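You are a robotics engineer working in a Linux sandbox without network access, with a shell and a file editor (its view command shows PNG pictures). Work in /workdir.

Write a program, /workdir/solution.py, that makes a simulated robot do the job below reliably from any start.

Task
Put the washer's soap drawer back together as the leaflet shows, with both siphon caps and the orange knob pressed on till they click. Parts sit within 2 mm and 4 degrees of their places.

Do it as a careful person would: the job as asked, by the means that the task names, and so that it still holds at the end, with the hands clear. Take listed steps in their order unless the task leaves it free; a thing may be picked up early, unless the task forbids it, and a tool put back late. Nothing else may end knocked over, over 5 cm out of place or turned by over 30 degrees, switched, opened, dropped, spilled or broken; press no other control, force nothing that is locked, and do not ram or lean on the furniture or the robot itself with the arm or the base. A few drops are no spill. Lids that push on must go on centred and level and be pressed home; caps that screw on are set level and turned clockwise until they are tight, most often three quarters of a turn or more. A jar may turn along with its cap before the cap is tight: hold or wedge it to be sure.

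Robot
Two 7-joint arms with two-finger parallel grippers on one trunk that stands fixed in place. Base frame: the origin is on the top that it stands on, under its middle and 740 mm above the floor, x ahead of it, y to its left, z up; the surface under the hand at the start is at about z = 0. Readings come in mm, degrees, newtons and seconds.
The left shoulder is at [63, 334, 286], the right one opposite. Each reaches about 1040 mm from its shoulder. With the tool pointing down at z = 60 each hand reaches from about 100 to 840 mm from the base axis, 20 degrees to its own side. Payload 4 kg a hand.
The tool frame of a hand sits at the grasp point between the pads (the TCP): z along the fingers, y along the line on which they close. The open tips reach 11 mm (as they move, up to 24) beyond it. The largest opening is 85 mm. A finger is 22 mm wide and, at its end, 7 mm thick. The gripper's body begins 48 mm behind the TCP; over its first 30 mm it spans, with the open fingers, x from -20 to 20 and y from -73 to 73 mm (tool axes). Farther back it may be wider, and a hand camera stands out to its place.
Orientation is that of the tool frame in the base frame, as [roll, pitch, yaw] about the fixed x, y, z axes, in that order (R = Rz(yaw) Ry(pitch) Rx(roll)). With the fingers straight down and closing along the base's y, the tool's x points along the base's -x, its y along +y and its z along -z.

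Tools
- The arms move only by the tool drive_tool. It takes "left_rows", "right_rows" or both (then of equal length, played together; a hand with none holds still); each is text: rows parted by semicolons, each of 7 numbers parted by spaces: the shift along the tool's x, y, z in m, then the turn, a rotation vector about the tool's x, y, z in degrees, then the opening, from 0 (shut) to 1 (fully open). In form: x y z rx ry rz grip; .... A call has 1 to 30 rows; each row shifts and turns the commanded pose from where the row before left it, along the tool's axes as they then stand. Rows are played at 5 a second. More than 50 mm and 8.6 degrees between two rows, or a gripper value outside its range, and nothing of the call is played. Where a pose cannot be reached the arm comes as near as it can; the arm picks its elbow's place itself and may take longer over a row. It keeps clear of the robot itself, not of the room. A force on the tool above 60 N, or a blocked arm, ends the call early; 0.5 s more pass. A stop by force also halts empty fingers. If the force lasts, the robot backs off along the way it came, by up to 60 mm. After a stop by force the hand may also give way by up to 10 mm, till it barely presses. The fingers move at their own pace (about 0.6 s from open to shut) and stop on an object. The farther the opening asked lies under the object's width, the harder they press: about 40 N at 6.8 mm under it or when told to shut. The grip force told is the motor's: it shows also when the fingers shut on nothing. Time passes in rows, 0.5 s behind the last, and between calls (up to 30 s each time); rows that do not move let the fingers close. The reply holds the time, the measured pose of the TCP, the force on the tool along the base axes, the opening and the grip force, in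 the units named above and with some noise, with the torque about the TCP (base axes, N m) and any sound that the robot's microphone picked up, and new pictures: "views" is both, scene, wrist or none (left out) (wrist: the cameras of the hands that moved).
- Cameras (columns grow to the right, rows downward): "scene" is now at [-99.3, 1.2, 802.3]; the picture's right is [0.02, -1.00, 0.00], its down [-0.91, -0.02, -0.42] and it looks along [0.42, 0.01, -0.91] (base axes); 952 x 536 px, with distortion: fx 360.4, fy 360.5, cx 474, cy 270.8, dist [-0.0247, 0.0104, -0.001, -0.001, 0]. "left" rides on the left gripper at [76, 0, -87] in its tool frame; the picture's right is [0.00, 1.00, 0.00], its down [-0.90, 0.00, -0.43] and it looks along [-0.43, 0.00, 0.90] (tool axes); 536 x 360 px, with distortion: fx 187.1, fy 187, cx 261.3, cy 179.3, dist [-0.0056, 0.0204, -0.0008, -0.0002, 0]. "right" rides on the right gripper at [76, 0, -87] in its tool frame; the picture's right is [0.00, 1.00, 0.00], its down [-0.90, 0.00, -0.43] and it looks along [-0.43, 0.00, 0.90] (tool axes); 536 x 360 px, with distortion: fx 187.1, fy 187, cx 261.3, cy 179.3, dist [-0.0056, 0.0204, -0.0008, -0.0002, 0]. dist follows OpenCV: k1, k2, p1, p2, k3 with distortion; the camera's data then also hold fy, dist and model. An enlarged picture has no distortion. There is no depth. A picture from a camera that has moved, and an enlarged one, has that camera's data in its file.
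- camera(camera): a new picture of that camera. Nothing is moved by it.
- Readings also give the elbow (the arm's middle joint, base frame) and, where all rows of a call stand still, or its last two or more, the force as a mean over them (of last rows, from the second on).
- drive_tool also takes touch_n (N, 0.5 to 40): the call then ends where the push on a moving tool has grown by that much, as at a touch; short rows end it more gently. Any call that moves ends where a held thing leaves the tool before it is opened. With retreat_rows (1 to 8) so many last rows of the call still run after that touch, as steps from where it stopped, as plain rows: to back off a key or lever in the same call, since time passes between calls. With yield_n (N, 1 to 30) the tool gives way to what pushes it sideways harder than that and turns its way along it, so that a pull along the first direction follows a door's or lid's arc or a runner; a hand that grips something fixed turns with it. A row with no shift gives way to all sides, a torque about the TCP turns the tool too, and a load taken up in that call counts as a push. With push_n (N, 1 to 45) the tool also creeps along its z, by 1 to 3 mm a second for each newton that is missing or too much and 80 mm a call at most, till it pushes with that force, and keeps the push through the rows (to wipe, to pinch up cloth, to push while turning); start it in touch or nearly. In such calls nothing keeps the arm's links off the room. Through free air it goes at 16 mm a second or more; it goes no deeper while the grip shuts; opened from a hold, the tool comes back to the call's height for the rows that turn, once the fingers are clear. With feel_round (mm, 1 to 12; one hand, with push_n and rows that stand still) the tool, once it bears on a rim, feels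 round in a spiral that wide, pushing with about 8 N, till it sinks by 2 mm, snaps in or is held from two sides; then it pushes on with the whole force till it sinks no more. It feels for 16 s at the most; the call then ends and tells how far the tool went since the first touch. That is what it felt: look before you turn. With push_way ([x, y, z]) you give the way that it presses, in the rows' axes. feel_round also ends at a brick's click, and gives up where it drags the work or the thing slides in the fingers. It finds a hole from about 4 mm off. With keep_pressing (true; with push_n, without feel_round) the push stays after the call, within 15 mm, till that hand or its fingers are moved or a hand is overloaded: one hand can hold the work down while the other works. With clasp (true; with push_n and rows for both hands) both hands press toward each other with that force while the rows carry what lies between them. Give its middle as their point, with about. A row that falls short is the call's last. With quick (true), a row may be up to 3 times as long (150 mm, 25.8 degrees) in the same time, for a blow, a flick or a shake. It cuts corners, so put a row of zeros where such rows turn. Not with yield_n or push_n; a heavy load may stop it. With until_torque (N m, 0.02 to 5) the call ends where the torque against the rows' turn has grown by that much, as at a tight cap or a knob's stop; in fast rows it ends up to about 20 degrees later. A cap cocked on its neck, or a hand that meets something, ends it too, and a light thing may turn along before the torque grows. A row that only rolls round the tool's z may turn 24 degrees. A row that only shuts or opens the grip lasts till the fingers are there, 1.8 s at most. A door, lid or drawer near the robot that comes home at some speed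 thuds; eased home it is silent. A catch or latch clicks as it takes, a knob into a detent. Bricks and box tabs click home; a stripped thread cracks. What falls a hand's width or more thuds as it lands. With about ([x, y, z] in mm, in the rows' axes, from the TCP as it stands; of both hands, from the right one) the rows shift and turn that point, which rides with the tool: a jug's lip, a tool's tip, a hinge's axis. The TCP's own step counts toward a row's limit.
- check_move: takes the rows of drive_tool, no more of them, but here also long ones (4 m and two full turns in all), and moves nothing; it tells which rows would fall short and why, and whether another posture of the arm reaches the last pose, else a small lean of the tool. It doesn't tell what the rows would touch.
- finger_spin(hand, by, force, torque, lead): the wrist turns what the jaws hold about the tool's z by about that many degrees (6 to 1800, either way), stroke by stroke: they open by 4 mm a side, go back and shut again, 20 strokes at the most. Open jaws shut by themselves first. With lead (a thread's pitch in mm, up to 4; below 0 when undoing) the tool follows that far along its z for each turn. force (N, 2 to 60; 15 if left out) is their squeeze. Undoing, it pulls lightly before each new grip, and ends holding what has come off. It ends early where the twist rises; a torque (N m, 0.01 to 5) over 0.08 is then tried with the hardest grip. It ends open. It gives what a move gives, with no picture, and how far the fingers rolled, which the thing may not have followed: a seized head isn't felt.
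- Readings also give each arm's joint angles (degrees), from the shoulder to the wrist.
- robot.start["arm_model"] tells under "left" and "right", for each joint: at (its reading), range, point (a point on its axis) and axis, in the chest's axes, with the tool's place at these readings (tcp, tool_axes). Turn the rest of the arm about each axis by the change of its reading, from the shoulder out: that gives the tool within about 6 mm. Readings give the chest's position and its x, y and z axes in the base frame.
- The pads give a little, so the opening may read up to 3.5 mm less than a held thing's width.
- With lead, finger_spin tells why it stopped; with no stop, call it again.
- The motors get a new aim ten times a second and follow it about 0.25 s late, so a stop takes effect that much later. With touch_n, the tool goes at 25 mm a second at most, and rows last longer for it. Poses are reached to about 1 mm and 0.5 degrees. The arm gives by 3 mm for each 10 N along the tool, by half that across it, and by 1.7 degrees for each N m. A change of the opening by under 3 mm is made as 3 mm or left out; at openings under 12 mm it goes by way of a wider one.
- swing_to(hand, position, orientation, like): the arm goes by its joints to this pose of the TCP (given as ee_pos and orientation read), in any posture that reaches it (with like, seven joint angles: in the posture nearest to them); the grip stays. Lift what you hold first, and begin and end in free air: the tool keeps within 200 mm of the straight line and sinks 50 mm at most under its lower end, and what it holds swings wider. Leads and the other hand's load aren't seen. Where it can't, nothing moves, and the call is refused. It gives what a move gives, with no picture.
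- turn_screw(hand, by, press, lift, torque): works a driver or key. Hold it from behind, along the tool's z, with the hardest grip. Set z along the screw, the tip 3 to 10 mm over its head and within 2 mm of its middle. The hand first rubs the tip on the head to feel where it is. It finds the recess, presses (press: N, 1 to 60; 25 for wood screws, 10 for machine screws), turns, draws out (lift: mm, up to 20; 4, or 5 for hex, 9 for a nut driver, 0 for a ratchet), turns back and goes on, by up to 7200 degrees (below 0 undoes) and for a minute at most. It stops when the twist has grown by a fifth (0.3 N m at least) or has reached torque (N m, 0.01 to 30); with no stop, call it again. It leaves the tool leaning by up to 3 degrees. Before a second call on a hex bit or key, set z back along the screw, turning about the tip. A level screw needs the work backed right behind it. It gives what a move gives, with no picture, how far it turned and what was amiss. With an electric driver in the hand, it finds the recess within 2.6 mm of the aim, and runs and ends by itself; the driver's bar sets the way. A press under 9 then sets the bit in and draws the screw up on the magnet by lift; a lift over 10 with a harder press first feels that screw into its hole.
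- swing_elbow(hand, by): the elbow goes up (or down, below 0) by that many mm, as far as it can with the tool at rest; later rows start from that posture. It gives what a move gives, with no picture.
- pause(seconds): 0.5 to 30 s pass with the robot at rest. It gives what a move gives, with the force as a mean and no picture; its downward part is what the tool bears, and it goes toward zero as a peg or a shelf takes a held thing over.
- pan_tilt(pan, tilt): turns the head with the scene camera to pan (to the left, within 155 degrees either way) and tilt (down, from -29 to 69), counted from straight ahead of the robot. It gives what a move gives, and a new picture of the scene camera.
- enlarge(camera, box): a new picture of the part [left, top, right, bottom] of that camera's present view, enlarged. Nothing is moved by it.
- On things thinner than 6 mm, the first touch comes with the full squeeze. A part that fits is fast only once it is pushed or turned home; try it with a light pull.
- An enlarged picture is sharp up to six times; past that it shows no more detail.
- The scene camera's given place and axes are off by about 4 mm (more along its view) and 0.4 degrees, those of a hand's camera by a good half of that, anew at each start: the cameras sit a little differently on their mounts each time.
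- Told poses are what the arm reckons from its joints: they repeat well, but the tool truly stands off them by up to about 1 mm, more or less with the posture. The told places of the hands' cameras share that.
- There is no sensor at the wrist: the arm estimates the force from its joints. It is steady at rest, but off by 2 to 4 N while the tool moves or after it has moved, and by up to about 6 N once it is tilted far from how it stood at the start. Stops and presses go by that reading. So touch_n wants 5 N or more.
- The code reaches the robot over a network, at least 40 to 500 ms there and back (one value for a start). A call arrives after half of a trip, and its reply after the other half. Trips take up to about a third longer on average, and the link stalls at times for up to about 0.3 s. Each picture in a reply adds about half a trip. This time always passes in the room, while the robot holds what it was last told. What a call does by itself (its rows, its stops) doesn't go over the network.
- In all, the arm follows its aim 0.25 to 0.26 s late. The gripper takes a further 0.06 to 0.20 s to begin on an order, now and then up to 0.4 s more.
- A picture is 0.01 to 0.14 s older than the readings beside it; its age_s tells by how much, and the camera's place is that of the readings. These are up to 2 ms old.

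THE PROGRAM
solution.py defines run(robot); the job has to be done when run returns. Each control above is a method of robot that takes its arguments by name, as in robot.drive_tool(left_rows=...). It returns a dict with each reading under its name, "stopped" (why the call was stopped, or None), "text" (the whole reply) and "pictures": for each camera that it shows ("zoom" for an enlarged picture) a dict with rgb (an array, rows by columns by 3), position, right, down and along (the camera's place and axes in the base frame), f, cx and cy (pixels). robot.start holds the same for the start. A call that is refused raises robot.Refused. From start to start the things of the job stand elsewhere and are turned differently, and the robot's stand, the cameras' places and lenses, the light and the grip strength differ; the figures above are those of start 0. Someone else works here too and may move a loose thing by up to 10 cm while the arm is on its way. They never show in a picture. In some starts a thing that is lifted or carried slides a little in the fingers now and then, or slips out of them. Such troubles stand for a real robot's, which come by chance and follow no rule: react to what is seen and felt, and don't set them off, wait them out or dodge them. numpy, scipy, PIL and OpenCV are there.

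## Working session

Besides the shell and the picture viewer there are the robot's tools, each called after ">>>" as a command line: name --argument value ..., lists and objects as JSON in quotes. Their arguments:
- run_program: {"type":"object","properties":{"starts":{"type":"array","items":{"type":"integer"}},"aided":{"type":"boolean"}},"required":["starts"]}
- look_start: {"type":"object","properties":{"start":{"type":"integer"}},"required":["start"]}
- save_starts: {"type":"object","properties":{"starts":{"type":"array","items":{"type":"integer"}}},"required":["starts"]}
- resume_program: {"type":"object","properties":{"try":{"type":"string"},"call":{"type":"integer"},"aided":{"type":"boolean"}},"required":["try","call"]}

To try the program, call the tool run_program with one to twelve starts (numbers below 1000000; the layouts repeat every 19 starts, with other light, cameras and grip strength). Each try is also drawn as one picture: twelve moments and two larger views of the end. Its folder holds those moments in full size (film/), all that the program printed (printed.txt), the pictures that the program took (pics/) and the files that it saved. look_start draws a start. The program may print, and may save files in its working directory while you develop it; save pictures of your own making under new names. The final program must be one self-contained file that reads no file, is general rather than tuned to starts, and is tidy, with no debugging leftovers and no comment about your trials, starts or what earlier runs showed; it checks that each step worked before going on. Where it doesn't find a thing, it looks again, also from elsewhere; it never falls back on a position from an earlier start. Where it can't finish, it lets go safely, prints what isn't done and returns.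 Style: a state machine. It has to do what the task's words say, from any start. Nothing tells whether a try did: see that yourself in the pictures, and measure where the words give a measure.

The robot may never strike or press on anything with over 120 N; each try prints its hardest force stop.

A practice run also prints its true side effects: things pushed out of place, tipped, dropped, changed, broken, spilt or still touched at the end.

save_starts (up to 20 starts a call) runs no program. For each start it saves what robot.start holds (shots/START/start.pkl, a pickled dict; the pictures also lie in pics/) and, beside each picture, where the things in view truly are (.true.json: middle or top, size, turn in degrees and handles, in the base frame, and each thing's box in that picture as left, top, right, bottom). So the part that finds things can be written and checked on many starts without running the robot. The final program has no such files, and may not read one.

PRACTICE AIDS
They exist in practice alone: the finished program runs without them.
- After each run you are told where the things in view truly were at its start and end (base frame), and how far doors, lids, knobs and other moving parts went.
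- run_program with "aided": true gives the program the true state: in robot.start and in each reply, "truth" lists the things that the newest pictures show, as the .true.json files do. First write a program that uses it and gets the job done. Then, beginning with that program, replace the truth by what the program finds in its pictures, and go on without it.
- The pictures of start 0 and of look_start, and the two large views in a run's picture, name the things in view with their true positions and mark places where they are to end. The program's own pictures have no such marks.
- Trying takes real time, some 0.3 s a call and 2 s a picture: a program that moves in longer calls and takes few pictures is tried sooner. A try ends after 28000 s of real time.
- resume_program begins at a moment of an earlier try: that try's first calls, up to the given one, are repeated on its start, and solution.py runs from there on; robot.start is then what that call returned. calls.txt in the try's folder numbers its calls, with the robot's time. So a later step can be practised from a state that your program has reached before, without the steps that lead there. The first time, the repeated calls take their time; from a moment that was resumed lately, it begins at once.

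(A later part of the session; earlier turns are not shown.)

```bash
cd /workdir && wc -l src/*.py && cat src/pa_job.py
```

```text
   127 src/base0.py
   124 src/debug.py
    21 src/e1.py
    32 src/e2.py
    64 src/e3.py
    23 src/e4.py
   109 src/p1_head.py
   189 src/p2_solids.py
   244 src/p3_vision.py
    83 src/p4_models.py
   206 src/p5_parts.py
   216 src/p6_search.py
   312 src/p7_arm.py
   238 src/p8_bench.py
   214 src/p9_plan.py
   478 src/pa_job.py
  2680 total


# -------------------------------------------------------------------- the job

TOUCH = 8.0
SINK = 2.5
SQUEEZE = 8.0
PRESSES = (25.0, 35.0, 45.0)
NUDGES = ((0, 0), (-0.6, 0), (0.6, 0), (0, 0.8), (0, -0.8), (-1.2, 0), (1.2, 0))
SPOTS_PER_SEARCH = 4
SLIDES_PER_TAKE = 5
SETBACKS_PER_PART = 10


def bearing_of(direction):
    return float(np.degrees(np.arctan2(direction[1], direction[0])))


def count_near(point, others, reach):
    return sum(np.linalg.norm(point - other) < reach for other in others)


class Job:
    """The state machine. Each state is a method that returns the next one, or None at the end.

    survey -> next_step -> locate -> inspect [-> search] -> choose -> take [-> hand_over] -> carry
    -> align -> insert [-> back_out -> align] -> release [-> press] -> check -> next_step ... -> review

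    A setback in any state leads to recover, which frees the hands and takes the part up again
    from locate; too many of them lead to give_up.
    """

    def __init__(self, robot):
        self.bench = Bench(robot)
        self.troubles = (Setback, robot.Refused, ValueError, cv2.error)
        self.setbacks = collections.Counter()
        self.first_looks = {}
        self.part = self.arm = self.grip = self.target = None
        self.misses = self.slides = 0

    def run(self):
        state = self.survey
        while state:
            for arm in self.bench.arms:
                arm.whim = 1.5 * max(self.setbacks[self.part] - 1, 0)
            try:
                state = state()
            except self.troubles as setback:
                print(f"{self.part.name if self.part else 'drawer'}: {setback}")
                self.setbacks[self.part] += 1
                state = self.recover if self.setbacks[self.part] < SETBACKS_PER_PART else self.give_up

    # -- helpers

    def park(self, *arms):
        for arm in arms or self.bench.arms:
            arm.swing(arm.rest, self.bench.obstacles(arm))

    def move(self, arm, posture):
        """Swings an arm to a posture, once the other one, if it is idle, is out of the way."""
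        other = self.bench.other(arm)
        if not other.load:
            self.park(other)
        arm.swing(posture, self.bench.obstacles(arm))

    def go_round(self, arms, points, bearings, zeniths, reach, screens=NOTHING):
        """Points a hand's camera at these points from each bearing in turn, and yields its arm."""
        for bearing in bearings:
            sights = [slanting(bearing + aside, zenith) for zenith in zeniths for aside in (15, -15, 45, -45)]
            view = plan_view(self.bench, arms, points, sights, reach, screens + MAST)
            if view:
                self.move(view.arm, view.posture)
                yield view.arm

    def likely_spots(self, poses):
        """Where the part may be: at or near the poses at which it was known, and where any camera shows its colour."""
        bench, part = self.bench, self.part
        known = [apply(bench.settle(part.shape, T), part.shape.middle) + 20 * Z for T in poses]
        seen = [bench.spots(part, bench.overview(), self.first_looks[part])]
        seen += [bench.spots(part, bench.overview(arm)) for arm in bench.arms]
        return [spot for spot in seen[0] if count_near(spot, known, 150)] + known + interleaved(seen)

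    def tool_at(self, height):
        """The tool's pose that holds the part this far above its seat."""
        return raised(self.target, height) @ invert(self.arm.held)

    def height(self):
        """How far the held part is above its seat."""
        return (self.arm.T @ self.arm.held)[2, 3] - self.target[2, 3]

    def refit(self, arm):
        """Corrects where the part lies by the camera of the hand that is about to take it."""
        bench, part = self.bench, self.part
        picture = bench.close_up(arm, part.corners())
        fit = Fit(part.shape, part.T, [picture], (1.5, 1.5, 0.3, 0.1, 0.1, 0.3), 4, bench.screens(part))
        if fit.count > 40 and fit.support < 0.42:
            raise Setback("it has been moved")
        part.T = fit.T

    def close_on(self, arm, grip):
        """Brings the open fingers round the part, by eye and then by feel, and shuts them.

        Fingertips that have to reach down to the ground are made to bear on it lightly.
        """
        part, opening = self.part, arm.asked
        above = backed(part.T @ grip.entry, 42)
        free = arm.drive(above, 4, touch_n=TOUCH)
        if free:
            self.refit(arm)
            G = part.T @ grip.entry
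            arm.trim(backed(G, 42), [Z * 20], 0.7)
            sink = SINK * (self.bench.clearance(gripper(round(grip.width)), G) < 2)
            free = arm.drive(raised(G, -sink), 3, touch_n=TOUCH) or distance(arm.T, G)[0] < 3
        if free:
            arm.fingers(grip.width - SQUEEZE if grip.width > 30 else 0)
        if not free or not grip.fits(arm.opening):
            arm.fingers(opening)
            arm.drive(backed(above, STANDOFF - 42), 6)
            raise Setback("the fingers missed it" if free else "the fingers met something")
        held = grip.skew @ invert(arm.T) @ part.T
        arm.load, arm.held = part, shift(y=-apply(held, grip.T[:3, 3])[1]) @ held
        self.arm, self.grip = arm, grip

    def fit_load(self, pictures, drift):
        """Measures how the part sits between the fingers. Tells whether it has slid there."""
        arm, part = self.arm, self.part
        before, pads, screens = arm.T @ arm.held, arm.T @ shift(z=14), self.bench.screens(part)
        fit = Fit(part.shape, before, pictures, (2, 0.7, 2, 0.7, 3, 0.7), 5, screens, pads, drift)
        if fit.support < 0.7:
            turned = [pads @ turn(Y, angle) @ invert(pads) @ before for angle in range(-90, 91, 15)]
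            wide = [Fit(part.shape, T, pictures, (9, 0.7, 9, 0.7, 8, 0.7), 18, screens, pads, drift) for T in turned]
            fit = max(wide + [fit], key=lambda fit: fit.evidence)
        if fit.support < 0.45:
            raise Setback("it does not show in the fingers")
        part.T, arm.held = fit.T, invert(arm.T) @ fit.T
        slid = np.any(np.greater(part.apart(invert(self.grip.T), arm.held), (4, 7)))
        if slid:
            self.grip = Grip(invert(arm.held), self.grip.width, 0, self.grip.placing)
            self.slides += 1
            if self.slides > SLIDES_PER_TAKE:
                raise Setback("it keeps sliding in the fingers")
        return slid

    def tub_pictures(self, arms, part=None):
        """Pictures of the tub, or of a part in or over it, with the cameras' poses set right by the tub."""
        bench, pictures = self.bench, []
        points = apply(bench.tub, [(x, y, 40) for x in (-130, 110) for y in (-90, 90)])
        for arm in arms:
            views = [bench.close_up(arm, np.vstack([points, part.corners()]) if part else points)]
            if part and part.size.max() < 150:
                views.append(bench.close_up(arm, part.corners()))
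            pictures += bench.anchor(views, part)[-1:]
        return pictures

    def shows_in_place(self, part, pictures):
        """Whether the pictures show the part in its place; None if too little of it is in sight."""
        fit = Fit(part.shape, part.T, pictures, (1.5, 1.5, 2.5, 1.5, 1.5, 1.5), 5, self.bench.screens(part), drift=0.2)
        return None if fit.count < 80 else fit.support > 0.45 and self.bench.sits(part, fit.T)

    # -- states: finding

    def survey(self):
        """Finds the board, and learns how the three cameras sit on their mounts."""
        bench = self.bench
        self.park()
        for pan, tilt in ((0, 62), (0, 69), (20, 55), (-20, 55)):
            rough = find_board(bench.turn_head(pan, tilt))
            fit = None if rough is None else Fit(STATION, rough, [bench.head], (10, 10, 6, 0.4, 0.4, 2), 20)
            if fit and fit.support > 0.4:
                break
        else:
            raise Setback("the board does not show")
        bench.tub = shift(*fit.T[:2, 3]) @ turn(Z, yaw_of(fit.T))
        pictures = [bench.overview()]
        bench.find_leaflet(pictures[0])
        centre = apply(bench.tub, [(0, 0, 40)])
        for arm in bench.arms:
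            bearings = bearing_of(centre[0] - arm.chain.shoulder) + np.array([90, 180, 270])
            pictures += [bench.close_up(arm, centre, 145) for _ in self.go_round([arm], centre, bearings, [20], 270)]
        if len({picture.camera for picture in pictures}) < 3:
            raise Setback("a hand's camera does not get over the tub")
        bench.mounts, bench.tub = calibrate(STATION, bench.tub, pictures)
        for picture in pictures:
            bench.learn_white(picture)
        return self.next_step

    def next_step(self):
        self.part = next((part for part in self.bench.parts if not part.placed), None)
        return self.locate if self.part else self.review

    def locate(self):
        """Finds the loose parts with the head's camera."""
        self.park()
        self.first_looks.setdefault(self.part, self.bench.look_round())
        return self.inspect if self.part.guesses else self.search

    def inspect(self):
        """Measures the part and its near neighbours from two sides."""
        bench, part = self.bench, self.part
        points = thinned(apply(part.T, part.shape.points), 10)
        near = [p for p in bench.parts if not p.placed and p.guesses and p.solids().gaps(points).min() < 45]
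        pictures = {p: [bench.close_up(None, p.corners())] for p in near}
        if part.round:
            across = part.T[:3, 2] if abs(part.T[2, 2]) < 0.8 else X
        else:
            across = np.cross(Z, part.T[:3, np.argmax(part.size)])
        bearings, reach = bearing_of(across) + np.array([0, 180]), 185 + part.size.max() / 5
        for arm in self.go_round(bench.arms, points, bearings, (38, 22), reach, bench.screens(part)):
            for p in near:
                pictures[p].append(bench.close_up(arm, p.corners()))
            if part.shape is LONG:
                pictures[part].append(bench.close_up(arm, part.middle(), 48))
        fits = {p: bench.measure(p, p.guesses, pictures[p]) for p in near}
        for p, fit in fits.items():
            if fit.convinces(0.5):
                bench.note(p, fit.T)
        return self.choose if fits[part].convinces(0.7) else self.search

    def search(self):
        """Looks from three sides, wherever something of it may show, for a part that does not lie as expected."""
        bench, part = self.bench, self.part
        seeds = [T for T in (part.T, part.lost_at) if T is not None]
        part.lose(part.lost_at)
        self.park()
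        half, tried = 30 + part.size.max() / 2, []
        for spot in sorted(self.likely_spots(seeds), key=lambda spot: count_near(spot, part.searched, 0.6 * half)):
            if len(tried) == SPOTS_PER_SEARCH or count_near(spot, tried, 0.6 * half):
                continue
            tried.append(spot)
            part.searched.append(spot)
            points = spot + 15 * np.vstack([np.eye(3), -np.eye(3)])
            arms = self.go_round(bench.arms, points, (0, 120, 240), (25, 14), 190 + half, bench.screens(part))
            pictures = [bench.close_up(arm, spot, half) for arm in itertools.chain([None], arms)]
            clues = [bench.clues(part, picture, spot) for picture in pictures]
            fit = bench.measure(part, hunt(part, clues, spot, seeds + [bench.seat(part)]), pictures)
            if fit.convinces(0.58) and bench.could_lie(part.shape, fit.T):
                bench.note(part, fit.T)
                return self.choose
        raise Setback("it does not show")

    # -- states: fetching

    def choose(self):
        """Goes to the part to take it, unless it has fallen into its place."""
        bench, part = self.bench, self.part
        for arm in bench.arms:
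            arm.clicked = False
        if bench.sits(part, part.T):
            self.target = bench.seat(part)
            return self.reach_over if part.round else self.check
        pick = plan_pick(bench, part)
        if not pick:
            raise Setback("there is no room for the fingers")
        self.arm, self.grip = pick.arm, pick.grip
        part.tried.append(part.T @ pick.grip.entry)
        self.arm.fingers(pick.opening)
        self.move(pick.arm, pick.posture)
        self.refit(pick.arm)
        return self.take

    def take(self):
        arm = self.arm
        self.close_on(arm, self.grip)
        self.part.snapped, self.part.searched, self.slides = False, [], 0
        start = arm.T
        arm.drive(raised(start, 16), 3)
        arm.drive(raised(start, LIFT), 10)
        if any(each.popped for each in self.bench.arms):
            return self.doubt_caps
        return self.carry if self.grip.placing else self.hand_over

    def hand_over(self):
        """Passes a part that did not stand upright to the other hand, which takes it by its top."""
        bench, part = self.bench, self.part
        giver, giving, taker = self.arm, self.grip, bench.other(self.arm)
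        self.park(taker)
        plan = plan_hand_over(bench, giver, part, giving, {})
        if not plan:
            return self.set_down
        self.move(giver, plan.giving)
        part.T = giver.T @ giver.held
        if self.fit_load([bench.close_up(giver, part.corners(), 25)], 0):
            return self.hand_over
        taker.fingers(plan.grip.opening(12))
        self.move(taker, plan.taking)
        if self.fit_load([bench.close_up(arm, part.corners(), 20) for arm in bench.arms], 1.0):
            return self.hand_over
        self.close_on(taker, plan.grip)
        giver.load = None
        giver.fingers(giving.opening(10))
        giver.drive(backed(giver.T, STANDOFF), 8)
        return self.carry

    def carry(self):
        """Brings the part over its seat, and the other hand's camera beside it."""
        bench, part, arm = self.bench, self.part, self.arm
        place = plan_place(bench, arm, part, arm.held, self.grip)
        if not place:
            return self.set_down
        self.target, self.misses = place.T, 0
        self.move(arm, place.posture)
        arm.drive(self.tool_at(part.travel + 30), 8)
        part.T = arm.T @ arm.held
        points = thinned(apply(raised(self.target, part.travel + HOVER), part.shape.points), 10)
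        bearings = sorted(range(0, 360, 30), key=lambda a: abs(slanting(a, 90) @ arm.T[:3, 0]))[:10]
        sights = [slanting(a, zenith) for a in bearings for zenith in (58, 70)]
        screens = arm.shape().solids.moved(self.tool_at(part.travel + HOVER)) + bench.screens(part)
        sweep = sum((arm.shape().solids.moved(self.tool_at(h)) for h in (0, part.travel + STANDOFF)), NOTHING)
        view = plan_view(bench, [bench.other(arm)], points, sights, 270, screens, sweep)
        if view:
            self.move(view.arm, view.posture)
        return self.align

    # -- states: fitting

    def align(self):
        """Lines the part up just over its guides."""
        bench, arm, part = self.bench, self.arm, self.part
        for _ in range(5):
            arm.fingers(0)
            part.T = arm.T @ arm.held
            if self.fit_load(self.tub_pictures([*bench.arms, None], part), 0.2):
                seated = self.tool_at(0)
                if distance(arm.T, seated)[1] > 8 or room(self.grip.opening(8), [seated], bench.things(part)) < 1:
                    arm.drive(raised(arm.T, STANDOFF), 8)
                    return self.carry
            goal = shift(*NUDGES[self.misses]) @ self.tool_at(part.travel + HOVER)
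            feet = apply(arm.held, [(x, y, 0) for x in (part.shape.low[0], part.shape.high[0])
                                    for y in (part.shape.low[1], part.shape.high[1])])
            close = np.linalg.norm(apply(arm.T, feet) - apply(goal, feet), axis=1).max() < 2.5
            if not close and not arm.drive(goal, 4, touch_n=TOUCH):
                raise Setback("it met something above its place")
            arm.trim(goal, feet)
            if close:
                return self.insert
        raise Setback("it does not come to rest over its place")

    def insert(self):
        """Lowers the part by feel."""
        arm, part = self.arm, self.part
        arm.drive(raised(arm.T, -self.height() - 5), 1.5, touch_n=TOUCH)
        return self.release if self.height() < (part.travel - 4 if part.round else 3) else self.back_out

    def back_out(self):
        self.arm.drive(raised(self.arm.T, self.part.travel + HOVER - self.height()), 3)
        self.misses += 1
        if self.misses == len(NUDGES):
            raise Setback("it does not go into its place")
        return self.align

    def release(self):
        arm, part = self.arm, self.part
        part.T, arm.load = raised(self.target, max(self.height(), 0) if part.round else 0), None
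        arm.fingers(self.grip.opening(8))
        arm.drive(backed(arm.T, 35), 4)
        arm.drive(raised(arm.T, STANDOFF - 35), 10)
        part.snapped = arm.clicked
        return self.press if part.round and not part.snapped else self.check

    def reach_over(self):
        """Brings a hand over a cap or the knob that sits loose on its post."""
        bench, part = self.bench, self.part
        tips = Grip(pose(Z * (part.size[2] + tip_reach(0)), DOWN[:3, :3]), 0, 0, True)
        place = next(reachable(bench, [plan_place(bench, arm, part, invert(tips.T), tips) for arm in bench.arms]), None)
        if not place:
            raise Setback("no hand reaches its post")
        self.arm = place.arm
        self.move(place.arm, place.posture)
        return self.press

    def press(self):
        """Presses a cap or the knob on with the shut fingertips, harder each time, till it clicks."""
        arm, part = self.arm, self.part
        upright = Rotation.align_vectors([-Z], [arm.T[:3, 2]])[0].as_matrix() @ arm.T[:3, :3]
        home = pose(apply(self.target, Z * (part.size[2] + tip_reach(0))), upright)
        above = raised(home, part.T[2, 3] - self.target[2, 3] + HOVER)
        arm.fingers(0)
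        arm.drive(above, 8)
        arm.trim(above, [Z * 24], 0.8)
        arm.drive(raised(home, -7), 1.5, touch_n=TOUCH)
        for force in PRESSES if arm.T[2, 3] > home[2, 3] - 3 else ():
            if not arm.clicked:
                arm.press(force)
        arm.drive(raised(arm.T, STANDOFF), 8)
        part.snapped |= arm.clicked
        if not part.snapped:
            raise Setback("it does not click")
        part.T = self.target
        return self.check

    def check(self):
        """Measures whether the part sits in its place."""
        if not self.shows_in_place(self.part, self.tub_pictures([*self.bench.arms, None], self.part)):
            raise Setback("it does not sit in its place")
        self.part.T, self.part.placed = self.target, True
        return self.next_step

    def review(self):
        """Looks the finished drawer over from both sides and from the head."""
        bench = self.bench
        arms = self.go_round(bench.arms, apply(bench.tub, [(0, 0, 50)]), (90, 270), (25, 15), 280)
        pictures = self.tub_pictures(arms)
        self.park()
        pictures += self.tub_pictures([None])
        for part in bench.parts:
            if self.shows_in_place(part, pictures) is False:
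                self.part, part.placed = part, False
                raise Setback("it has left its place")
        print("The soap drawer is together.")

    # -- states: setbacks

    def doubt_caps(self):
        """A pop was heard: the caps and the knob that lie open are to be pressed on again before going on."""
        bench = self.bench
        for arm in bench.arms:
            arm.popped = False
        for part in bench.parts:
            if part.round and part.placed:
                over = apply(part.T, [Z * (part.size[2] + 5)])
                part.placed = bench.things(part).gaps(over)[0] < 0
        return self.set_down

    def set_down(self):
        """Lays the part on a free spot, to take it anew."""
        self.lay_down(self.arm)
        raise Setback("laid down to be taken anew")

    def lay_down(self, arm):
        place = plan_set_down(self.bench, arm)
        if not place:
            self.move(arm, arm.rest)
            raise Setback("there is no free spot")
        self.move(arm, place.posture)
        self.lower(arm, place.T)

    def lower(self, arm, T):
        """Lowers what the arm holds by feel toward this pose, and lets it go."""
        G = T @ invert(arm.held)
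        if arm.drive(raised(G, 25), 5, touch_n=TOUCH):
            arm.drive(raised(G, -19), 1.5, touch_n=TOUCH)
        part, arm.load = arm.load, None
        part.T, part.tumbled = T, True
        arm.fingers(min(arm.opening + 14, 85))
        arm.drive(backed(arm.T, 40), 5)
        arm.drive(raised(arm.T, LIFT - 40), 10)

    def clear_hands(self):
        """Lifts both hands clear and lays down what they still hold."""
        for arm in self.bench.arms:
            if arm.T[2, 3] < 140:
                arm.drive(raised(arm.T, 150 - arm.T[2, 3]), 5)
        for arm in self.bench.arms:
            if arm.load:
                self.lay_down(arm)

    def recover(self):
        self.clear_hands()
        return self.next_step if self.bench.white else self.survey

    def let_go(self):
        """Lowers what a hand could lay down nowhere else, right where it is."""
        for arm in self.bench.arms:
            if arm.load:
                self.lower(arm, self.bench.settle(arm.load.shape, arm.T @ arm.held))

    def give_up(self):
        for step in (self.clear_hands, self.let_go, self.park):
            try:
                step()
            except self.troubles as trouble:
                print(trouble)
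        missing = [part.name for part in self.bench.parts if not part.placed]
        print("Not done:", ", ".join(missing) or "the last look over the drawer")


def run(robot):
    Job(robot).run()
```

```bash
cd /workdir && cat unaid.py && for s in 1000 1003 1005; do echo "== $s"; cat runs/033_start$s/printed.txt; done; ls runs/033_start1000 runs/033_start1000/pics | head -20; sed -n 530,552p runs/033_start1000/calls.txt | cut -c1-200
```

```text
from dev import *
def rebuild(run,s):
    """bench from the pictures of a final-build run"""
    b=Bench(Fake(s%19)); R=f'runs/{run:03d}_start{s}/pics/'
    for a in b.arms: a.joints=a.rest; a.T=a.chain.forward(a.rest)[0][0]
    fs=sorted(glob.glob(R+'*.json'),key=lambda f:int(os.path.basename(f).split('_')[0]))
    sc=[f for f in fs if 'scene' in f][1]
    p=b._picture(loadpic(sc),'scene');b.head=p
    T=Fit(STATION,find_board(p),[p],(10,10,6,.4,.4,2),20).T
    T=shift(*T[:2,3])@turn(Z,yaw_of(T))
    zs=[f for f in fs if 'zoom' in f]
    z=b._picture(loadpic(zs[0]),'scene')
    ps=[z]+[Picture(loadpic(f),camera='left' if i<3 else 'right') for i,f in enumerate(zs[1:7])]
    b.mounts,b.tub=calibrate(STATION,T,ps)
    for p in ps:b.learn_white(p)
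    b.find_leaflet(z)
    ov=[f for f in zs if abs(json.load(open(f))['f']-z.focal[0])<1 and json.load(open(f))['position'][2]>700]
    return b,ov
== 1000
blue siphon cap: it does not sit in its place
orange knob: it slipped out of the fingers
short divider: it does not sit in its place
short divider: it does not sit in its place
The soap drawer is together.
== 1003
short divider: it does not sit in its place
The soap drawer is together.
== 1005
blue siphon cap: it slipped out of the fingers
orange knob: it slipped out of the fingers
orange knob: the fingers missed it
orange knob: the fingers missed it
orange knob: there is no room for the fingers
orange knob: the fingers missed it
orange knob: laid down to be taken anew
The soap drawer is together.
runs/033_start1000:
calls.txt
film
film.png
pics
printed.txt
solution.py

runs/033_start1000/pics:
000_left.json
000_left.png
000_right.json
000_right.png
000_scene.json
000_scene.png
007_scene.json
007_scene.png
008_zoom.json
008_zoom.png
012_zoom.json
530 967.7 s drive_tool
531 971.3 s drive_tool
532 972.4 s drive_tool
533 974.3 s drive_tool
534 976.5 s drive_tool
535 978.0 s swing_to
536 979.8 s drive_tool
537 984.2 s swing_to
538 986.1 s swing_to
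539 988.2 s swing_to
540 989.8 s swing_to
541 990.8 s drive_tool
542 991.0 s enlarge
543 991.2 s enlarge
544 991.6 s enlarge
545 991.8 s enlarge
546 992.1 s enlarge
547 992.4 s enlarge
548 996.2 s drive_tool
549 997.1 s drive_tool
550 998.0 s drive_tool
551 998.1 s enlarge
552 998.4 s enlarge
```

```bash
cd /workdir && cat src/p8_bench.py
```

```text
# ------------------------------------------------------- what the robot knows

def best(fits):
    return max(fits, key=lambda fit: fit.support)


def interleaved(lists):
    return [item for rank in itertools.zip_longest(*lists) for item in rank if item is not None]


class Bench:
    """The cameras, the tub, the parts, and all that stands in the arms' way."""

    HEAD_TILT = 62

    def __init__(self, robot):
        self.robot = robot
        self.arms = [Arm(robot, name) for name in ("left", "right")]
        self.parts = leaflet_parts()
        self.head = Picture(robot.start["pictures"]["scene"])
        self.tub = self.leaflet = None
        self.mounts, self.white = {}, {}

    def other(self, arm):
        return self.arms[arm is self.arms[0]]

    def seat(self, part):
        return self.tub @ part.seat

    # -- solids

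    def furniture(self):
        solids = MAST + BOOM
        if self.tub is not None:
            solids += (TABLE + AIRER + STATION.solids).moved(self.tub)
        return solids if self.leaflet is None else solids + LEAFLET.solids.moved(self.leaflet)

    def things(self, *but):
        """The furniture and the parts that lie about or sit in the tub."""
        skipped = (*but, *(arm.load for arm in self.arms))
        return sum((part.solids() for part in self.parts if part not in skipped), self.furniture())

    def obstacles(self, arm, parked=False):
        """All that is in an arm's way, with the other arm as it stands or once it is parked."""
        other = self.other(arm)
        if parked:
            return self.things() + other.solids(other.rest)
        load = other.load.shape.solids.moved(other.T @ other.held) if other.load else NOTHING
        return self.things() + other.solids() + load

    def screens(self, part):
        """What may hide a part from a camera, beside the robot itself."""
        station = Solids.of(TUB_BODIES + CLEATS + RACKS).moved(self.tub)
        return sum((other.solids() for other in self.parts if other is not part), station)

    def ground(self, points):
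        """The height of the table, the board or the tub's floor under these points."""
        x, y, _ = apply(invert(self.tub), points).T
        in_tub, on_board = (abs(x) < 107) & (abs(y) < 82), (abs(x + 10) < 140) & (abs(y) < 360)
        return self.tub[2, 3] + np.select([in_tub, on_board], [TUB_FLOOR, BOARD_TOP])

    def clearance(self, shape, T):
        """How far a shape keeps above the ground."""
        points = apply(T, shape.points)
        return np.min(points[:, 2] - self.ground(points))

    def settle(self, shape, T):
        """The pose with the shape set down on the ground."""
        return raised(T, self.ground(apply(T, shape.middle)) - apply(T, shape.corners)[:, 2].min())

    def on_table(self, points):
        local = apply(invert(self.tub), points)[..., :2]
        return np.all((local > TABLE.low[0, :2]) & (local < TABLE.high[0, :2]), -1)

    def could_lie(self, shape, T):
        """Whether this pose is over the table and not sunk into it."""
        return self.on_table(apply(T, shape.middle)) and self.clearance(shape, T) > -6

    # -- pictures

    def turn_head(self, pan=0, tilt=HEAD_TILT):
        reply = self.robot.pan_tilt(pan=pan, tilt=tilt)
        self.head = self._picture(reply["pictures"]["scene"], "scene")
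        return self.head

    def _picture(self, data, camera):
        cover = MAST + self.arms[0].solids() + self.arms[1].solids()
        return Picture(data, self.mounts.get(camera), cover, camera)

    def close_up(self, arm, points, margin=12.0):
        """An enlarged picture of these points, by a hand's camera or (with no arm) the head's."""
        camera = arm.name if arm else "scene"
        view, told = (arm.view, arm.T @ arm.camera) if arm else (self.head, self.head.told)
        T = told @ self.mounts.get(camera, np.eye(4))
        points = np.reshape(points, (-1, 3))
        pixels = view.project(points, T)
        frame = np.array([view.width, view.height])
        border = margin * view.focal[0] / max((points.mean(0) - T[:3, 3]) @ T[:3, 2], 50)
        size = frame * np.clip(np.max((np.ptp(pixels, axis=0) + 2 * border) / frame), 1 / 6, 1)
        corner = np.clip((pixels.min(0) + pixels.max(0) - size) / 2, 0, frame - size)
        box = [int(round(v)) for v in (*corner, *(corner + size))]
        return self._picture(self.robot.enlarge(camera=camera, box=box)["pictures"]["zoom"], camera)

    def overview(self, arm=None):
        """A picture of the board and the table round it."""
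        return self.close_up(arm, apply(self.tub, [(x, y, 0) for x in (-260, 200) for y in (-440, 440)]), 0)

    def learn_white(self, picture):
        floor = np.array([[(x, y, TUB_FLOOR) for x in range(-80, 90, 8)] for y in range(-64, 70, 8)], float)
        colours = sample(picture.blurred(1.0), picture.project(apply(self.tub, floor)))
        self.white[picture.camera] = np.percentile(colours.reshape(-1, 3), 75, axis=0)

    # -- finding

    def find_leaflet(self, picture):
        guesses = [self.tub @ shift(160, y, 2.5) @ turn(Y, 30) for y in range(-120, 121, 40)]
        tub = TUB.solids.moved(self.tub)
        self.leaflet = best(Fit(LEAFLET, T, [picture], (12, 25, 0.1, 0.1, 0.1, 2.5), 35, tub) for T in guesses).T

    def _likeness(self, part, picture):
        return colour_map(picture, part.colour, self.white[picture.camera])

    def _unsure(self, part, picture):
        """Pixels that can't show the part, or that may have its colour for another reason."""
        pale = ("white", "grey")
        alike = pale if part.colour in pale else (part.colour,)
        solids = sum((p.solids() for p in self.parts if p is not part and p.colour in alike),
                     picture.cover + LEAFLET.solids.moved(self.leaflet))
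        if part.colour in pale:
            solids += TUB.solids.moved(self.tub)
        rows, columns = np.mgrid[:picture.height:4, :picture.width:4]
        beyond = ~self.on_table(picture.on_level(np.c_[columns.ravel(), rows.ravel()], 0)).reshape(rows.shape)
        beyond = beyond.repeat(4, 0).repeat(4, 1)[:picture.height, :picture.width]
        return (grown(paint(picture, solids), 2) > 0) | beyond

    def clues(self, part, picture, spot):
        field = 2 * self._likeness(part, picture) - 1
        field = np.where(self._unsure(part, picture), np.minimum(field, 0), field).astype(np.float32)
        known = [(p.shape, p.T) for p in self.parts if p is not part and p.T is not None] + [(STATION, self.tub)]
        leaflet = LEAFLET.solids.moved(self.leaflet)
        return Clues(picture, field, known, self.screens(part) + picture.cover + leaflet, paint(picture, leaflet), spot)

    def _patches(self, picture, mask, area):
        """The largest patches of a mask, over this area: those on the board, and those on the table beside it.

        They are kept apart because in bright light the table's grain passes for white.
        """
        _, _, stats, pixels = cv2.connectedComponentsWithStats(mask.astype(np.uint8))
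        places = picture.on_level(pixels, 20)
        large = [i for i in 1 + np.argsort(-stats[1:, 4]) if stats[i, 4] > area * picture.scale(places[i]) ** 2]
        on_board = self.ground(places) > self.tub[2, 3]
        return [[(pixels[i], stats[i, :4]) for i in large if on_board[i] == side][:4] for side in (True, False)]

    def find(self, part, picture):
        """The poses at which this picture may show the part, the likeliest first."""
        search = Search(picture, part, self._likeness(part, picture), self._unsure(part, picture), self.settle)
        screens = self.screens(part)

        def rated(T):
            fit = Fit(part.shape, T, [picture], (4, 4, 0.3, 4, 4, 6), 8, screens)
            upright = fit.T[2, 2] * (part.shape is not CAP)
            return min(fit.support, fit.count / 40) + search.agreement(fit.T) + 0.1 * upright, fit.T

        mask = ndimage.binary_opening(search.field > 0, np.ones((2, 2)))
        groups = self._patches(picture, mask, 0.2 * part.size.min() * part.size.max())
        options = sorted((rated(T) for group in groups for T in search.guesses(group)), key=lambda option: -option[0])
        random = np.random.default_rng(0)
        for attempt in range(24):
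            if not options or options[0][0] > 1.6:
                break
            T = options[attempt % 3 % len(options)][1]
            shaken = about(apply(T, part.shape.middle), twist(random.normal(size=6) * (4, 4, 0, 6, 6, 3))) @ T
            options = sorted(options + [rated(self.settle(part.shape, shaken))], key=lambda option: -option[0])
        return part.distinct([T for score, T in options if score > max(1.0, options[0][0] - 0.3)])

    def look_round(self):
        """Finds the leaflet and all loose parts anew in the head's picture, the large ones first."""
        picture = self.overview()
        self.find_leaflet(picture)
        loose = {part: part.T for part in self.parts if not part.placed}
        for part in loose:
            part.T = None
        for part in sorted(loose, key=lambda part: -part.area):
            part.guesses = self.find(part, picture)
            part.T = part.guesses[0] if part.guesses else loose[part]
        return picture

    def spots(self, part, picture, earlier=None):
        """Where a picture shows the part's colour though no other thing has it, or though it didn't earlier."""
        fresh = ~self._unsure(part, picture)
        if earlier:
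            fresh |= np.abs(picture.blurred(1.5) - earlier.blurred(1.5)).max(2) > 14
        mask = ndimage.binary_opening(fresh & (self._likeness(part, picture) > 0.5), np.ones((3, 3)))
        groups = self._patches(picture, mask, 0.03 * part.area)
        places = [picture.on_level(pixel, 30)[0] for pixel, _ in interleaved(groups)]
        return [place for place in places if self.on_table(place)]

    # -- measuring

    def measure(self, part, guesses, pictures):
        """The best fit to these pictures, of the guesses and of their look-alikes."""
        screens = self.screens(part)

        def fitted(T, spread, reach):
            return Fit(part.shape, T, pictures, spread, reach, screens, drift=1.0)

        fit = best(fitted(T, (5, 5, 5, 6, 6, 5), 10) for T in guesses)
        random = np.random.default_rng(0)
        for _ in range(8):
            if fit.support < 0.65:
                shaken = about(apply(fit.T, part.shape.middle), twist(random.normal(size=6) * 5)) @ fit.T
                fit = best([fit, fitted(shaken, (5, 5, 5, 6, 6, 5), 10)])
        rivals = [fitted(T, (1.5, 1.5, 1.5, 2, 2, 2), 3) for T in part.look_alikes(fit.T)]
        return max(rivals, key=lambda rival: rival.evidence)

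    def note(self, part, T):
        """Takes a measured pose as the part's, set on the ground if it is about to touch it."""
        clearance = self.clearance(part.shape, T)
        part.T = part.canonical(raised(T, -clearance) if abs(clearance) < 2.5 else T)

    def sits(self, part, T):
        """Whether the part, at this pose, is in its place; a cap or the knob may still want pressing."""
        local = invert(self.seat(part)) @ part.canonical(T)
        rise = np.clip(local[2, 3], -2, part.travel - 4 if part.round else 0)
        off, angle = part.apart(raised(local, -rise), np.eye(4))
        return off < 2.5 and angle < (8 if part.round else 3.5)

    def anchor(self, pictures, part):
        """Corrects the pose of pictures from one viewpoint by the tub in the first of them."""
        screens = sum((p.solids() for p in self.parts if p.placed or p is part), NOTHING)
        fit = Fit(TUB, self.tub, pictures[:1], (1.5, 1.5, 1.5, 0.4, 0.4, 0.4), 4, screens)
        if fit.support < 0.4 or fit.count < 100:
            return []
        for picture in pictures:
            picture.remount(invert(picture.told) @ self.tub @ invert(fit.T) @ picture.T)
        return pictures
```

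```bash
cd /workdir && cat src/p3_vision.py
```

```text
# ----------------------------------------------------------------- pictures

MOUNT_SPREAD = np.array([2, 2, 3.5, 0.2, 0.2, 0.2])
VIEW_SPREAD = np.array([0.5, 0.5, 0.5, 0.15, 0.15, 0.1])


class Picture:
    """A camera picture. `mount` corrects the camera's told pose; `cover` hides things in it."""

    def __init__(self, data, mount=None, cover=NOTHING, camera=None):
        self.camera, self.rgb = camera, data["rgb"]
        self.height, self.width = self.rgb.shape[:2]
        axes = np.stack([data["right"], data["down"], data["along"]], 1)
        self.told = pose(data["position"], Rotation.from_matrix(axes).as_matrix())
        self.focal = np.array([data["f"], data.get("fy", data["f"])], float)
        self.centre = np.array([data["cx"], data["cy"]], float) - 0.5
        self.lens = np.array(data.get("dist", np.zeros(5)), float)
        self.cover = cover
        self.remount(np.eye(4) if mount is None else mount)

    def remount(self, mount):
        self.T = self.told @ mount
        self.eye = self.T[:3, 3]

    def project(self, points, T=None):
        T = self.T if T is None else T
        local = (np.asarray(points, float) - T[:3, 3]) @ T[:3, :3]
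        xy = local[..., :2] / np.maximum(local[..., 2:], 1.0)
        if self.lens.any():
            k1, k2, p1, p2, k3 = self.lens
            x, y = xy[..., 0], xy[..., 1]
            r2 = np.minimum(x * x + y * y, 4.0)
            gain = 1 + r2 * (k1 + r2 * (k2 + r2 * k3))
            xy = np.stack([x * gain + 2 * p1 * x * y + p2 * (r2 + 2 * x * x),
                           y * gain + p1 * (r2 + 2 * y * y) + 2 * p2 * x * y], -1)
        return self.centre + self.focal * xy

    def on_level(self, pixels, z):
        """Where the rays of these pixels meet the level plane at height z."""
        xy = (np.asarray(pixels, float).reshape(-1, 2) - self.centre) / self.focal
        if self.lens.any():
            xy = cv2.undistortPoints(xy[:, None], np.eye(3), self.lens)[:, 0]
        rays = np.c_[xy, np.ones(len(xy))] @ self.T[:3, :3].T
        return self.eye + rays * ((z - self.eye[2]) / np.minimum(rays[:, 2:], -1e-3))

    def scale(self, point):
        """Pixels to a millimetre at this point."""
        return self.focal[0] / max((point - self.eye) @ self.T[:3, 2], 1.0)

    def holds(self, pixels, border=0.0):
        return np.all((pixels >= border) & (pixels <= np.array([self.width, self.height]) - 1 - border), -1)

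    @functools.lru_cache(maxsize=10)
    def blurred(self, sigma):
        return cv2.GaussianBlur(self.rgb.astype(np.float32), (0, 0), sigma)


def sample(image, pixels):
    """Interpolated values of an image at a two-dimensional array of pixels."""
    pixels = pixels.astype(np.float32)
    return cv2.remap(image, pixels[..., 0], pixels[..., 1], cv2.INTER_LINEAR, borderMode=cv2.BORDER_REPLICATE)


# ------------------------------------------------------------- edge fitting

class EdgeScan:
    """Contrast in one picture along short lines across the edges of a posed shape."""

    STEPS = np.arange(-20, 21)

    def __init__(self, picture, shape, T, reach, hidden_by):
        local, tangents = shape.outline(apply(invert(T), picture.eye))
        points = apply(T, local)
        pixels = picture.project(points)
        self.scale = picture.scale(apply(T, shape.middle))
        along = picture.project(points + 0.1 * tangents @ T[:3, :3].T) - pixels
        keep = picture.holds(pixels, 4) & (np.linalg.norm(along, axis=1) > 0.02 * self.scale)
        keep[keep] = ~(hidden_by.hide(points[keep], picture.eye) | picture.cover.hide(points[keep], picture.eye, 1.0))
        self.picture, self.points, self.pixels = picture, points[keep], pixels[keep]
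        along = unit(along[keep])
        self.across = along[:, ::-1] * (1, -1)
        self.step = max(0.35, reach * self.scale / self.STEPS[-1])
        self.contrast = np.zeros((len(along), len(self.STEPS)), np.float32)
        if len(along):
            image = picture.blurred(round(max(0.7, self.step), 1))
            offsets = self.step * np.arange(self.STEPS[0] - 1, self.STEPS[-1] + 2)
            lines = self.pixels[:, None] + offsets[:, None] * self.across[:, None]
            values = sum(sample(image, lines + side * along[:, None]) for side in (-1.5, 0, 1.5)) / 3
            slope = np.linalg.norm(values[:, 2:] - values[:, :-2], axis=2) / (2 * self.step)
            self.contrast = slope * max(1.0, self.step)

    def peaks(self):
        """Offsets (pixels) of the contrast's peaks along each line, and their strengths from 0 to 1."""
        left, mid, right = self.contrast[:, :-2], self.contrast[:, 1:-1], self.contrast[:, 2:]
        nearby = ndimage.maximum_filter1d(self.contrast, 2 * int(3 / self.step) + 1, axis=1)[:, 1:-1]
        is_peak = (mid >= left) & (mid > right) & (mid > 3.0) & (mid > 0.3 * nearby)
        fine = 0.5 * (left - right) / np.minimum(left - 2 * mid + right, -1e-6)
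        offsets = (self.STEPS[1:-1] + np.where(is_peak, fine, 0)) * self.step
        return offsets, np.where(is_peak, mid / (mid + 12.0), 0)

    def motion(self, frame):
        """Pixels that each edge point moves across its edge for each mm or degree about `frame`."""
        arm = self.points - frame[:3, 3]
        moves = [np.tile(axis, (len(arm), 1)) for axis in frame[:3, :3].T]
        moves += [np.radians(np.cross(axis, arm)) for axis in frame[:3, :3].T]
        return np.stack([np.sum((self.picture.project(self.points + 0.1 * m) - self.pixels) * self.across, 1) * 10
                         for m in moves], 1)


class Fit:
    """Fits the pose of a shape to the edges in one or more pictures.

    `spread` tells how far the first guess may be off, along and about the axes
    of `frame` (the base's axes through the shape's middle, if none is given),
    and `drift` how far each camera may stand off its told place. The apparent
    size of a small shape is not trusted to tell its distance.

    Afterwards `T` is the pose, `support` the share of its edges that show, and
    `evidence` the length of the edges that show less that of those that don't.
    """

    def __init__(self, shape, T, pictures, spread, reach, hidden_by=NOTHING, frame=None, drift=0.0):
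        self.shape, self.pictures, self.hidden_by = shape, pictures, hidden_by
        self.first, self.T = T, T
        self.frame = pose(apply(T, shape.middle)) if frame is None else frame
        sizing = drift + 120 / np.max(shape.high - shape.low)
        self.spread = np.maximum(np.r_[spread, np.tile((drift, drift, sizing), len(pictures))], 1e-4)
        self.change = np.zeros(len(self.spread))
        self.support, self.evidence, self.count = 0.0, 0.0, 0
        while reach > 1.6:
            self._search(reach)
            reach /= 2.5
        for tolerance in (2.5, 1.2, 0.7):
            self._settle(tolerance)

    def convinces(self, support):
        """Whether the edges agree this well, and enough of the shape shows to rule out chance."""
        return self.support > support and self.evidence > 0.2 * self.shape.spacing * len(self.shape.points)

    def _scans(self, reach):
        """The scans of all pictures, and how their edge points move with each unknown."""
        scans, rates = [], []
        for i, picture in enumerate(self.pictures):
            own, line = slice(6 + 3 * i, 9 + 3 * i), unit(apply(self.T, self.shape.middle) - picture.eye)
            moves = np.c_[picture.T[:3, :2], line]
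            T = shift(*moves @ self.change[own]) @ self.T
            scan = EdgeScan(picture, self.shape, T, reach, self.hidden_by)
            if len(scan.points):
                scans.append(scan)
                rates.append(np.zeros((len(scan.points), len(self.spread))))
                rates[-1][:, :6] = scan.motion(self.frame)
                rates[-1][:, own] = rates[-1][:, :3] @ self.frame[:3, :3].T @ moves
        return scans, rates

    def _move(self, step):
        self.change = self.change + step
        self.T = self.frame @ twist(self.change[:6]) @ invert(self.frame) @ self.first

    def _leverage(self, rates):
        """Each point's share in fixing the pose, so that short edges have a say beside long ones."""
        normal = rates.T @ rates + np.diag(30 * self.spread ** -2.0)
        shares = np.sum(rates * np.linalg.solve(normal, rates.T).T, 1) + 1e-9
        shares = np.minimum(shares, 6 * shares.mean())
        return shares / shares.sum()

    def _search(self, reach):
        """Coarse stage: a random search for the pose whose edges meet the most contrast."""
        scans, rates = self._scans(reach)
        if not scans:
            return
        rates = np.vstack([rate / scan.step for rate, scan in zip(rates, scans)])
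        gains = np.vstack([s.peaks()[1] for s in scans])
        random = np.random.default_rng(0)
        chosen = random.choice(len(rates), 400, p=self._leverage(rates))
        rates, gains = rates[chosen], gains[chosen]
        rows, middle = np.arange(len(rates)), gains.shape[1] // 2
        width = np.minimum(self.spread, 0.5 * middle / np.maximum(np.sqrt(np.mean(rates ** 2, 0)), 1e-6))
        groups = [slice(0, 6)] + [slice(i, i + 2) for i in range(6, len(width), 3) if self.spread[i] > 0.3]
        leaders = np.zeros((1, len(width)))
        for stage, blur in enumerate((3.0, 2.5, 2.0, 1.5, 1.5, 1.0)):
            bell = np.exp(-0.5 * (np.arange(-9, 10) / blur) ** 2)
            padded = np.pad(gains, ((0, 0), (9, 9)))
            field = np.max([w * padded[:, i:i + gains.shape[1]] for i, w in enumerate(bell)], 0)
            field[:, [0, -1]] = 0
            for group in groups:
                count, shrink = (700, 0.55 ** stage) if group.start == 0 else (150, 0.8 ** stage)
                steps = leaders[random.integers(len(leaders), size=count)]
                steps[:, group] += random.normal(size=steps[:, group].shape) * width[group] * shrink
                steps = np.vstack([leaders, steps])
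                columns = np.clip(np.rint(steps @ rates.T).astype(int) + middle, 0, 2 * middle)
                scores = field[rows, columns].mean(1) - 0.004 * np.sum(((self.change + steps) / self.spread) ** 2, 1)
                leaders = steps[np.argsort(-scores)[:20]]
        self._move(leaders[0])

    def _settle(self, tolerance):
        """Fine stage: least squares on the nearest clear edge of each point."""
        scans, rates = self._scans(1.0)
        if not scans:
            return
        rates = np.vstack(rates)
        offsets, gains = (np.vstack(a) for a in zip(*[s.peaks() for s in scans]))
        slack = np.concatenate([np.full(len(s.points), max(1.0, 0.25 * s.scale)) for s in scans])
        rows, step = np.arange(len(rates)), np.zeros(len(self.spread))
        for _ in range(4):
            misses = (offsets - (rates @ step)[:, None]) / (tolerance * slack[:, None])
            weights = gains / (1 + misses ** 2) ** 2
            chosen = weights.argmax(1)
            found, weight = offsets[rows, chosen], weights[rows, chosen] / slack ** 2
            normal = (rates.T * weight) @ rates + np.diag(self.spread ** -2.0)
            step = np.linalg.solve(normal, rates.T @ (weight * found) - self.change / self.spread ** 2)
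        self._move(step)
        misses = (offsets - (rates @ step)[:, None]) / slack[:, None]
        self.support = float(np.minimum(2 * (gains * (np.abs(misses) < 1.2)).max(1), 1) @ self._leverage(rates))
        self.evidence = float(self.shape.spacing * np.sum((gains * np.exp(-0.5 * misses ** 2)).max(1) - 0.25))
        self.count = len(rates)


def calibrate(shape, T, pictures):
    """Finds how each camera sits on its mount, from pictures of a thing that stands level.

    Returns the cameras' mount corrections by name, and the thing's pose.
    """
    names = sorted({p.camera for p in pictures})
    spread = np.concatenate([(10, 10, 0.3, 0.03, 0.03, 2)] + [MOUNT_SPREAD * (2 if n == "scene" else 1) for n in names])

    def unpack(state):
        return {n: twist(v) for n, v in zip(names, state[6:].reshape(-1, 6))}, T @ twist(state[:6])

    def misses(state):
        mounts, placed = unpack(state)
        errors = [invert(placed) @ p.told @ mounts[p.camera] @ local for p, local in seen]
        views = [np.r_[E[:3, 3], spin_vector(E[:3, :3])] / VIEW_SPREAD for E in errors]
        return np.concatenate(views + [state / spread])

    state = np.zeros(len(spread))
    for reach, slack in ((12, (6, 6, 6, 0.7, 0.7, 1.0)), (3, (1.5, 1.5, 1.5, 0.3, 0.3, 0.3))):
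        fits = [Fit(shape, unpack(state)[1], [p], slack, reach) for p in pictures]
        seen = [(p, invert(p.T) @ fit.T) for p, fit in zip(pictures, fits) if fit.support > 0.45]
        state = least_squares(misses, state, loss="soft_l1", f_scale=2).x
        for picture in pictures:
            picture.remount(unpack(state)[0][picture.camera])
    return unpack(state)
```

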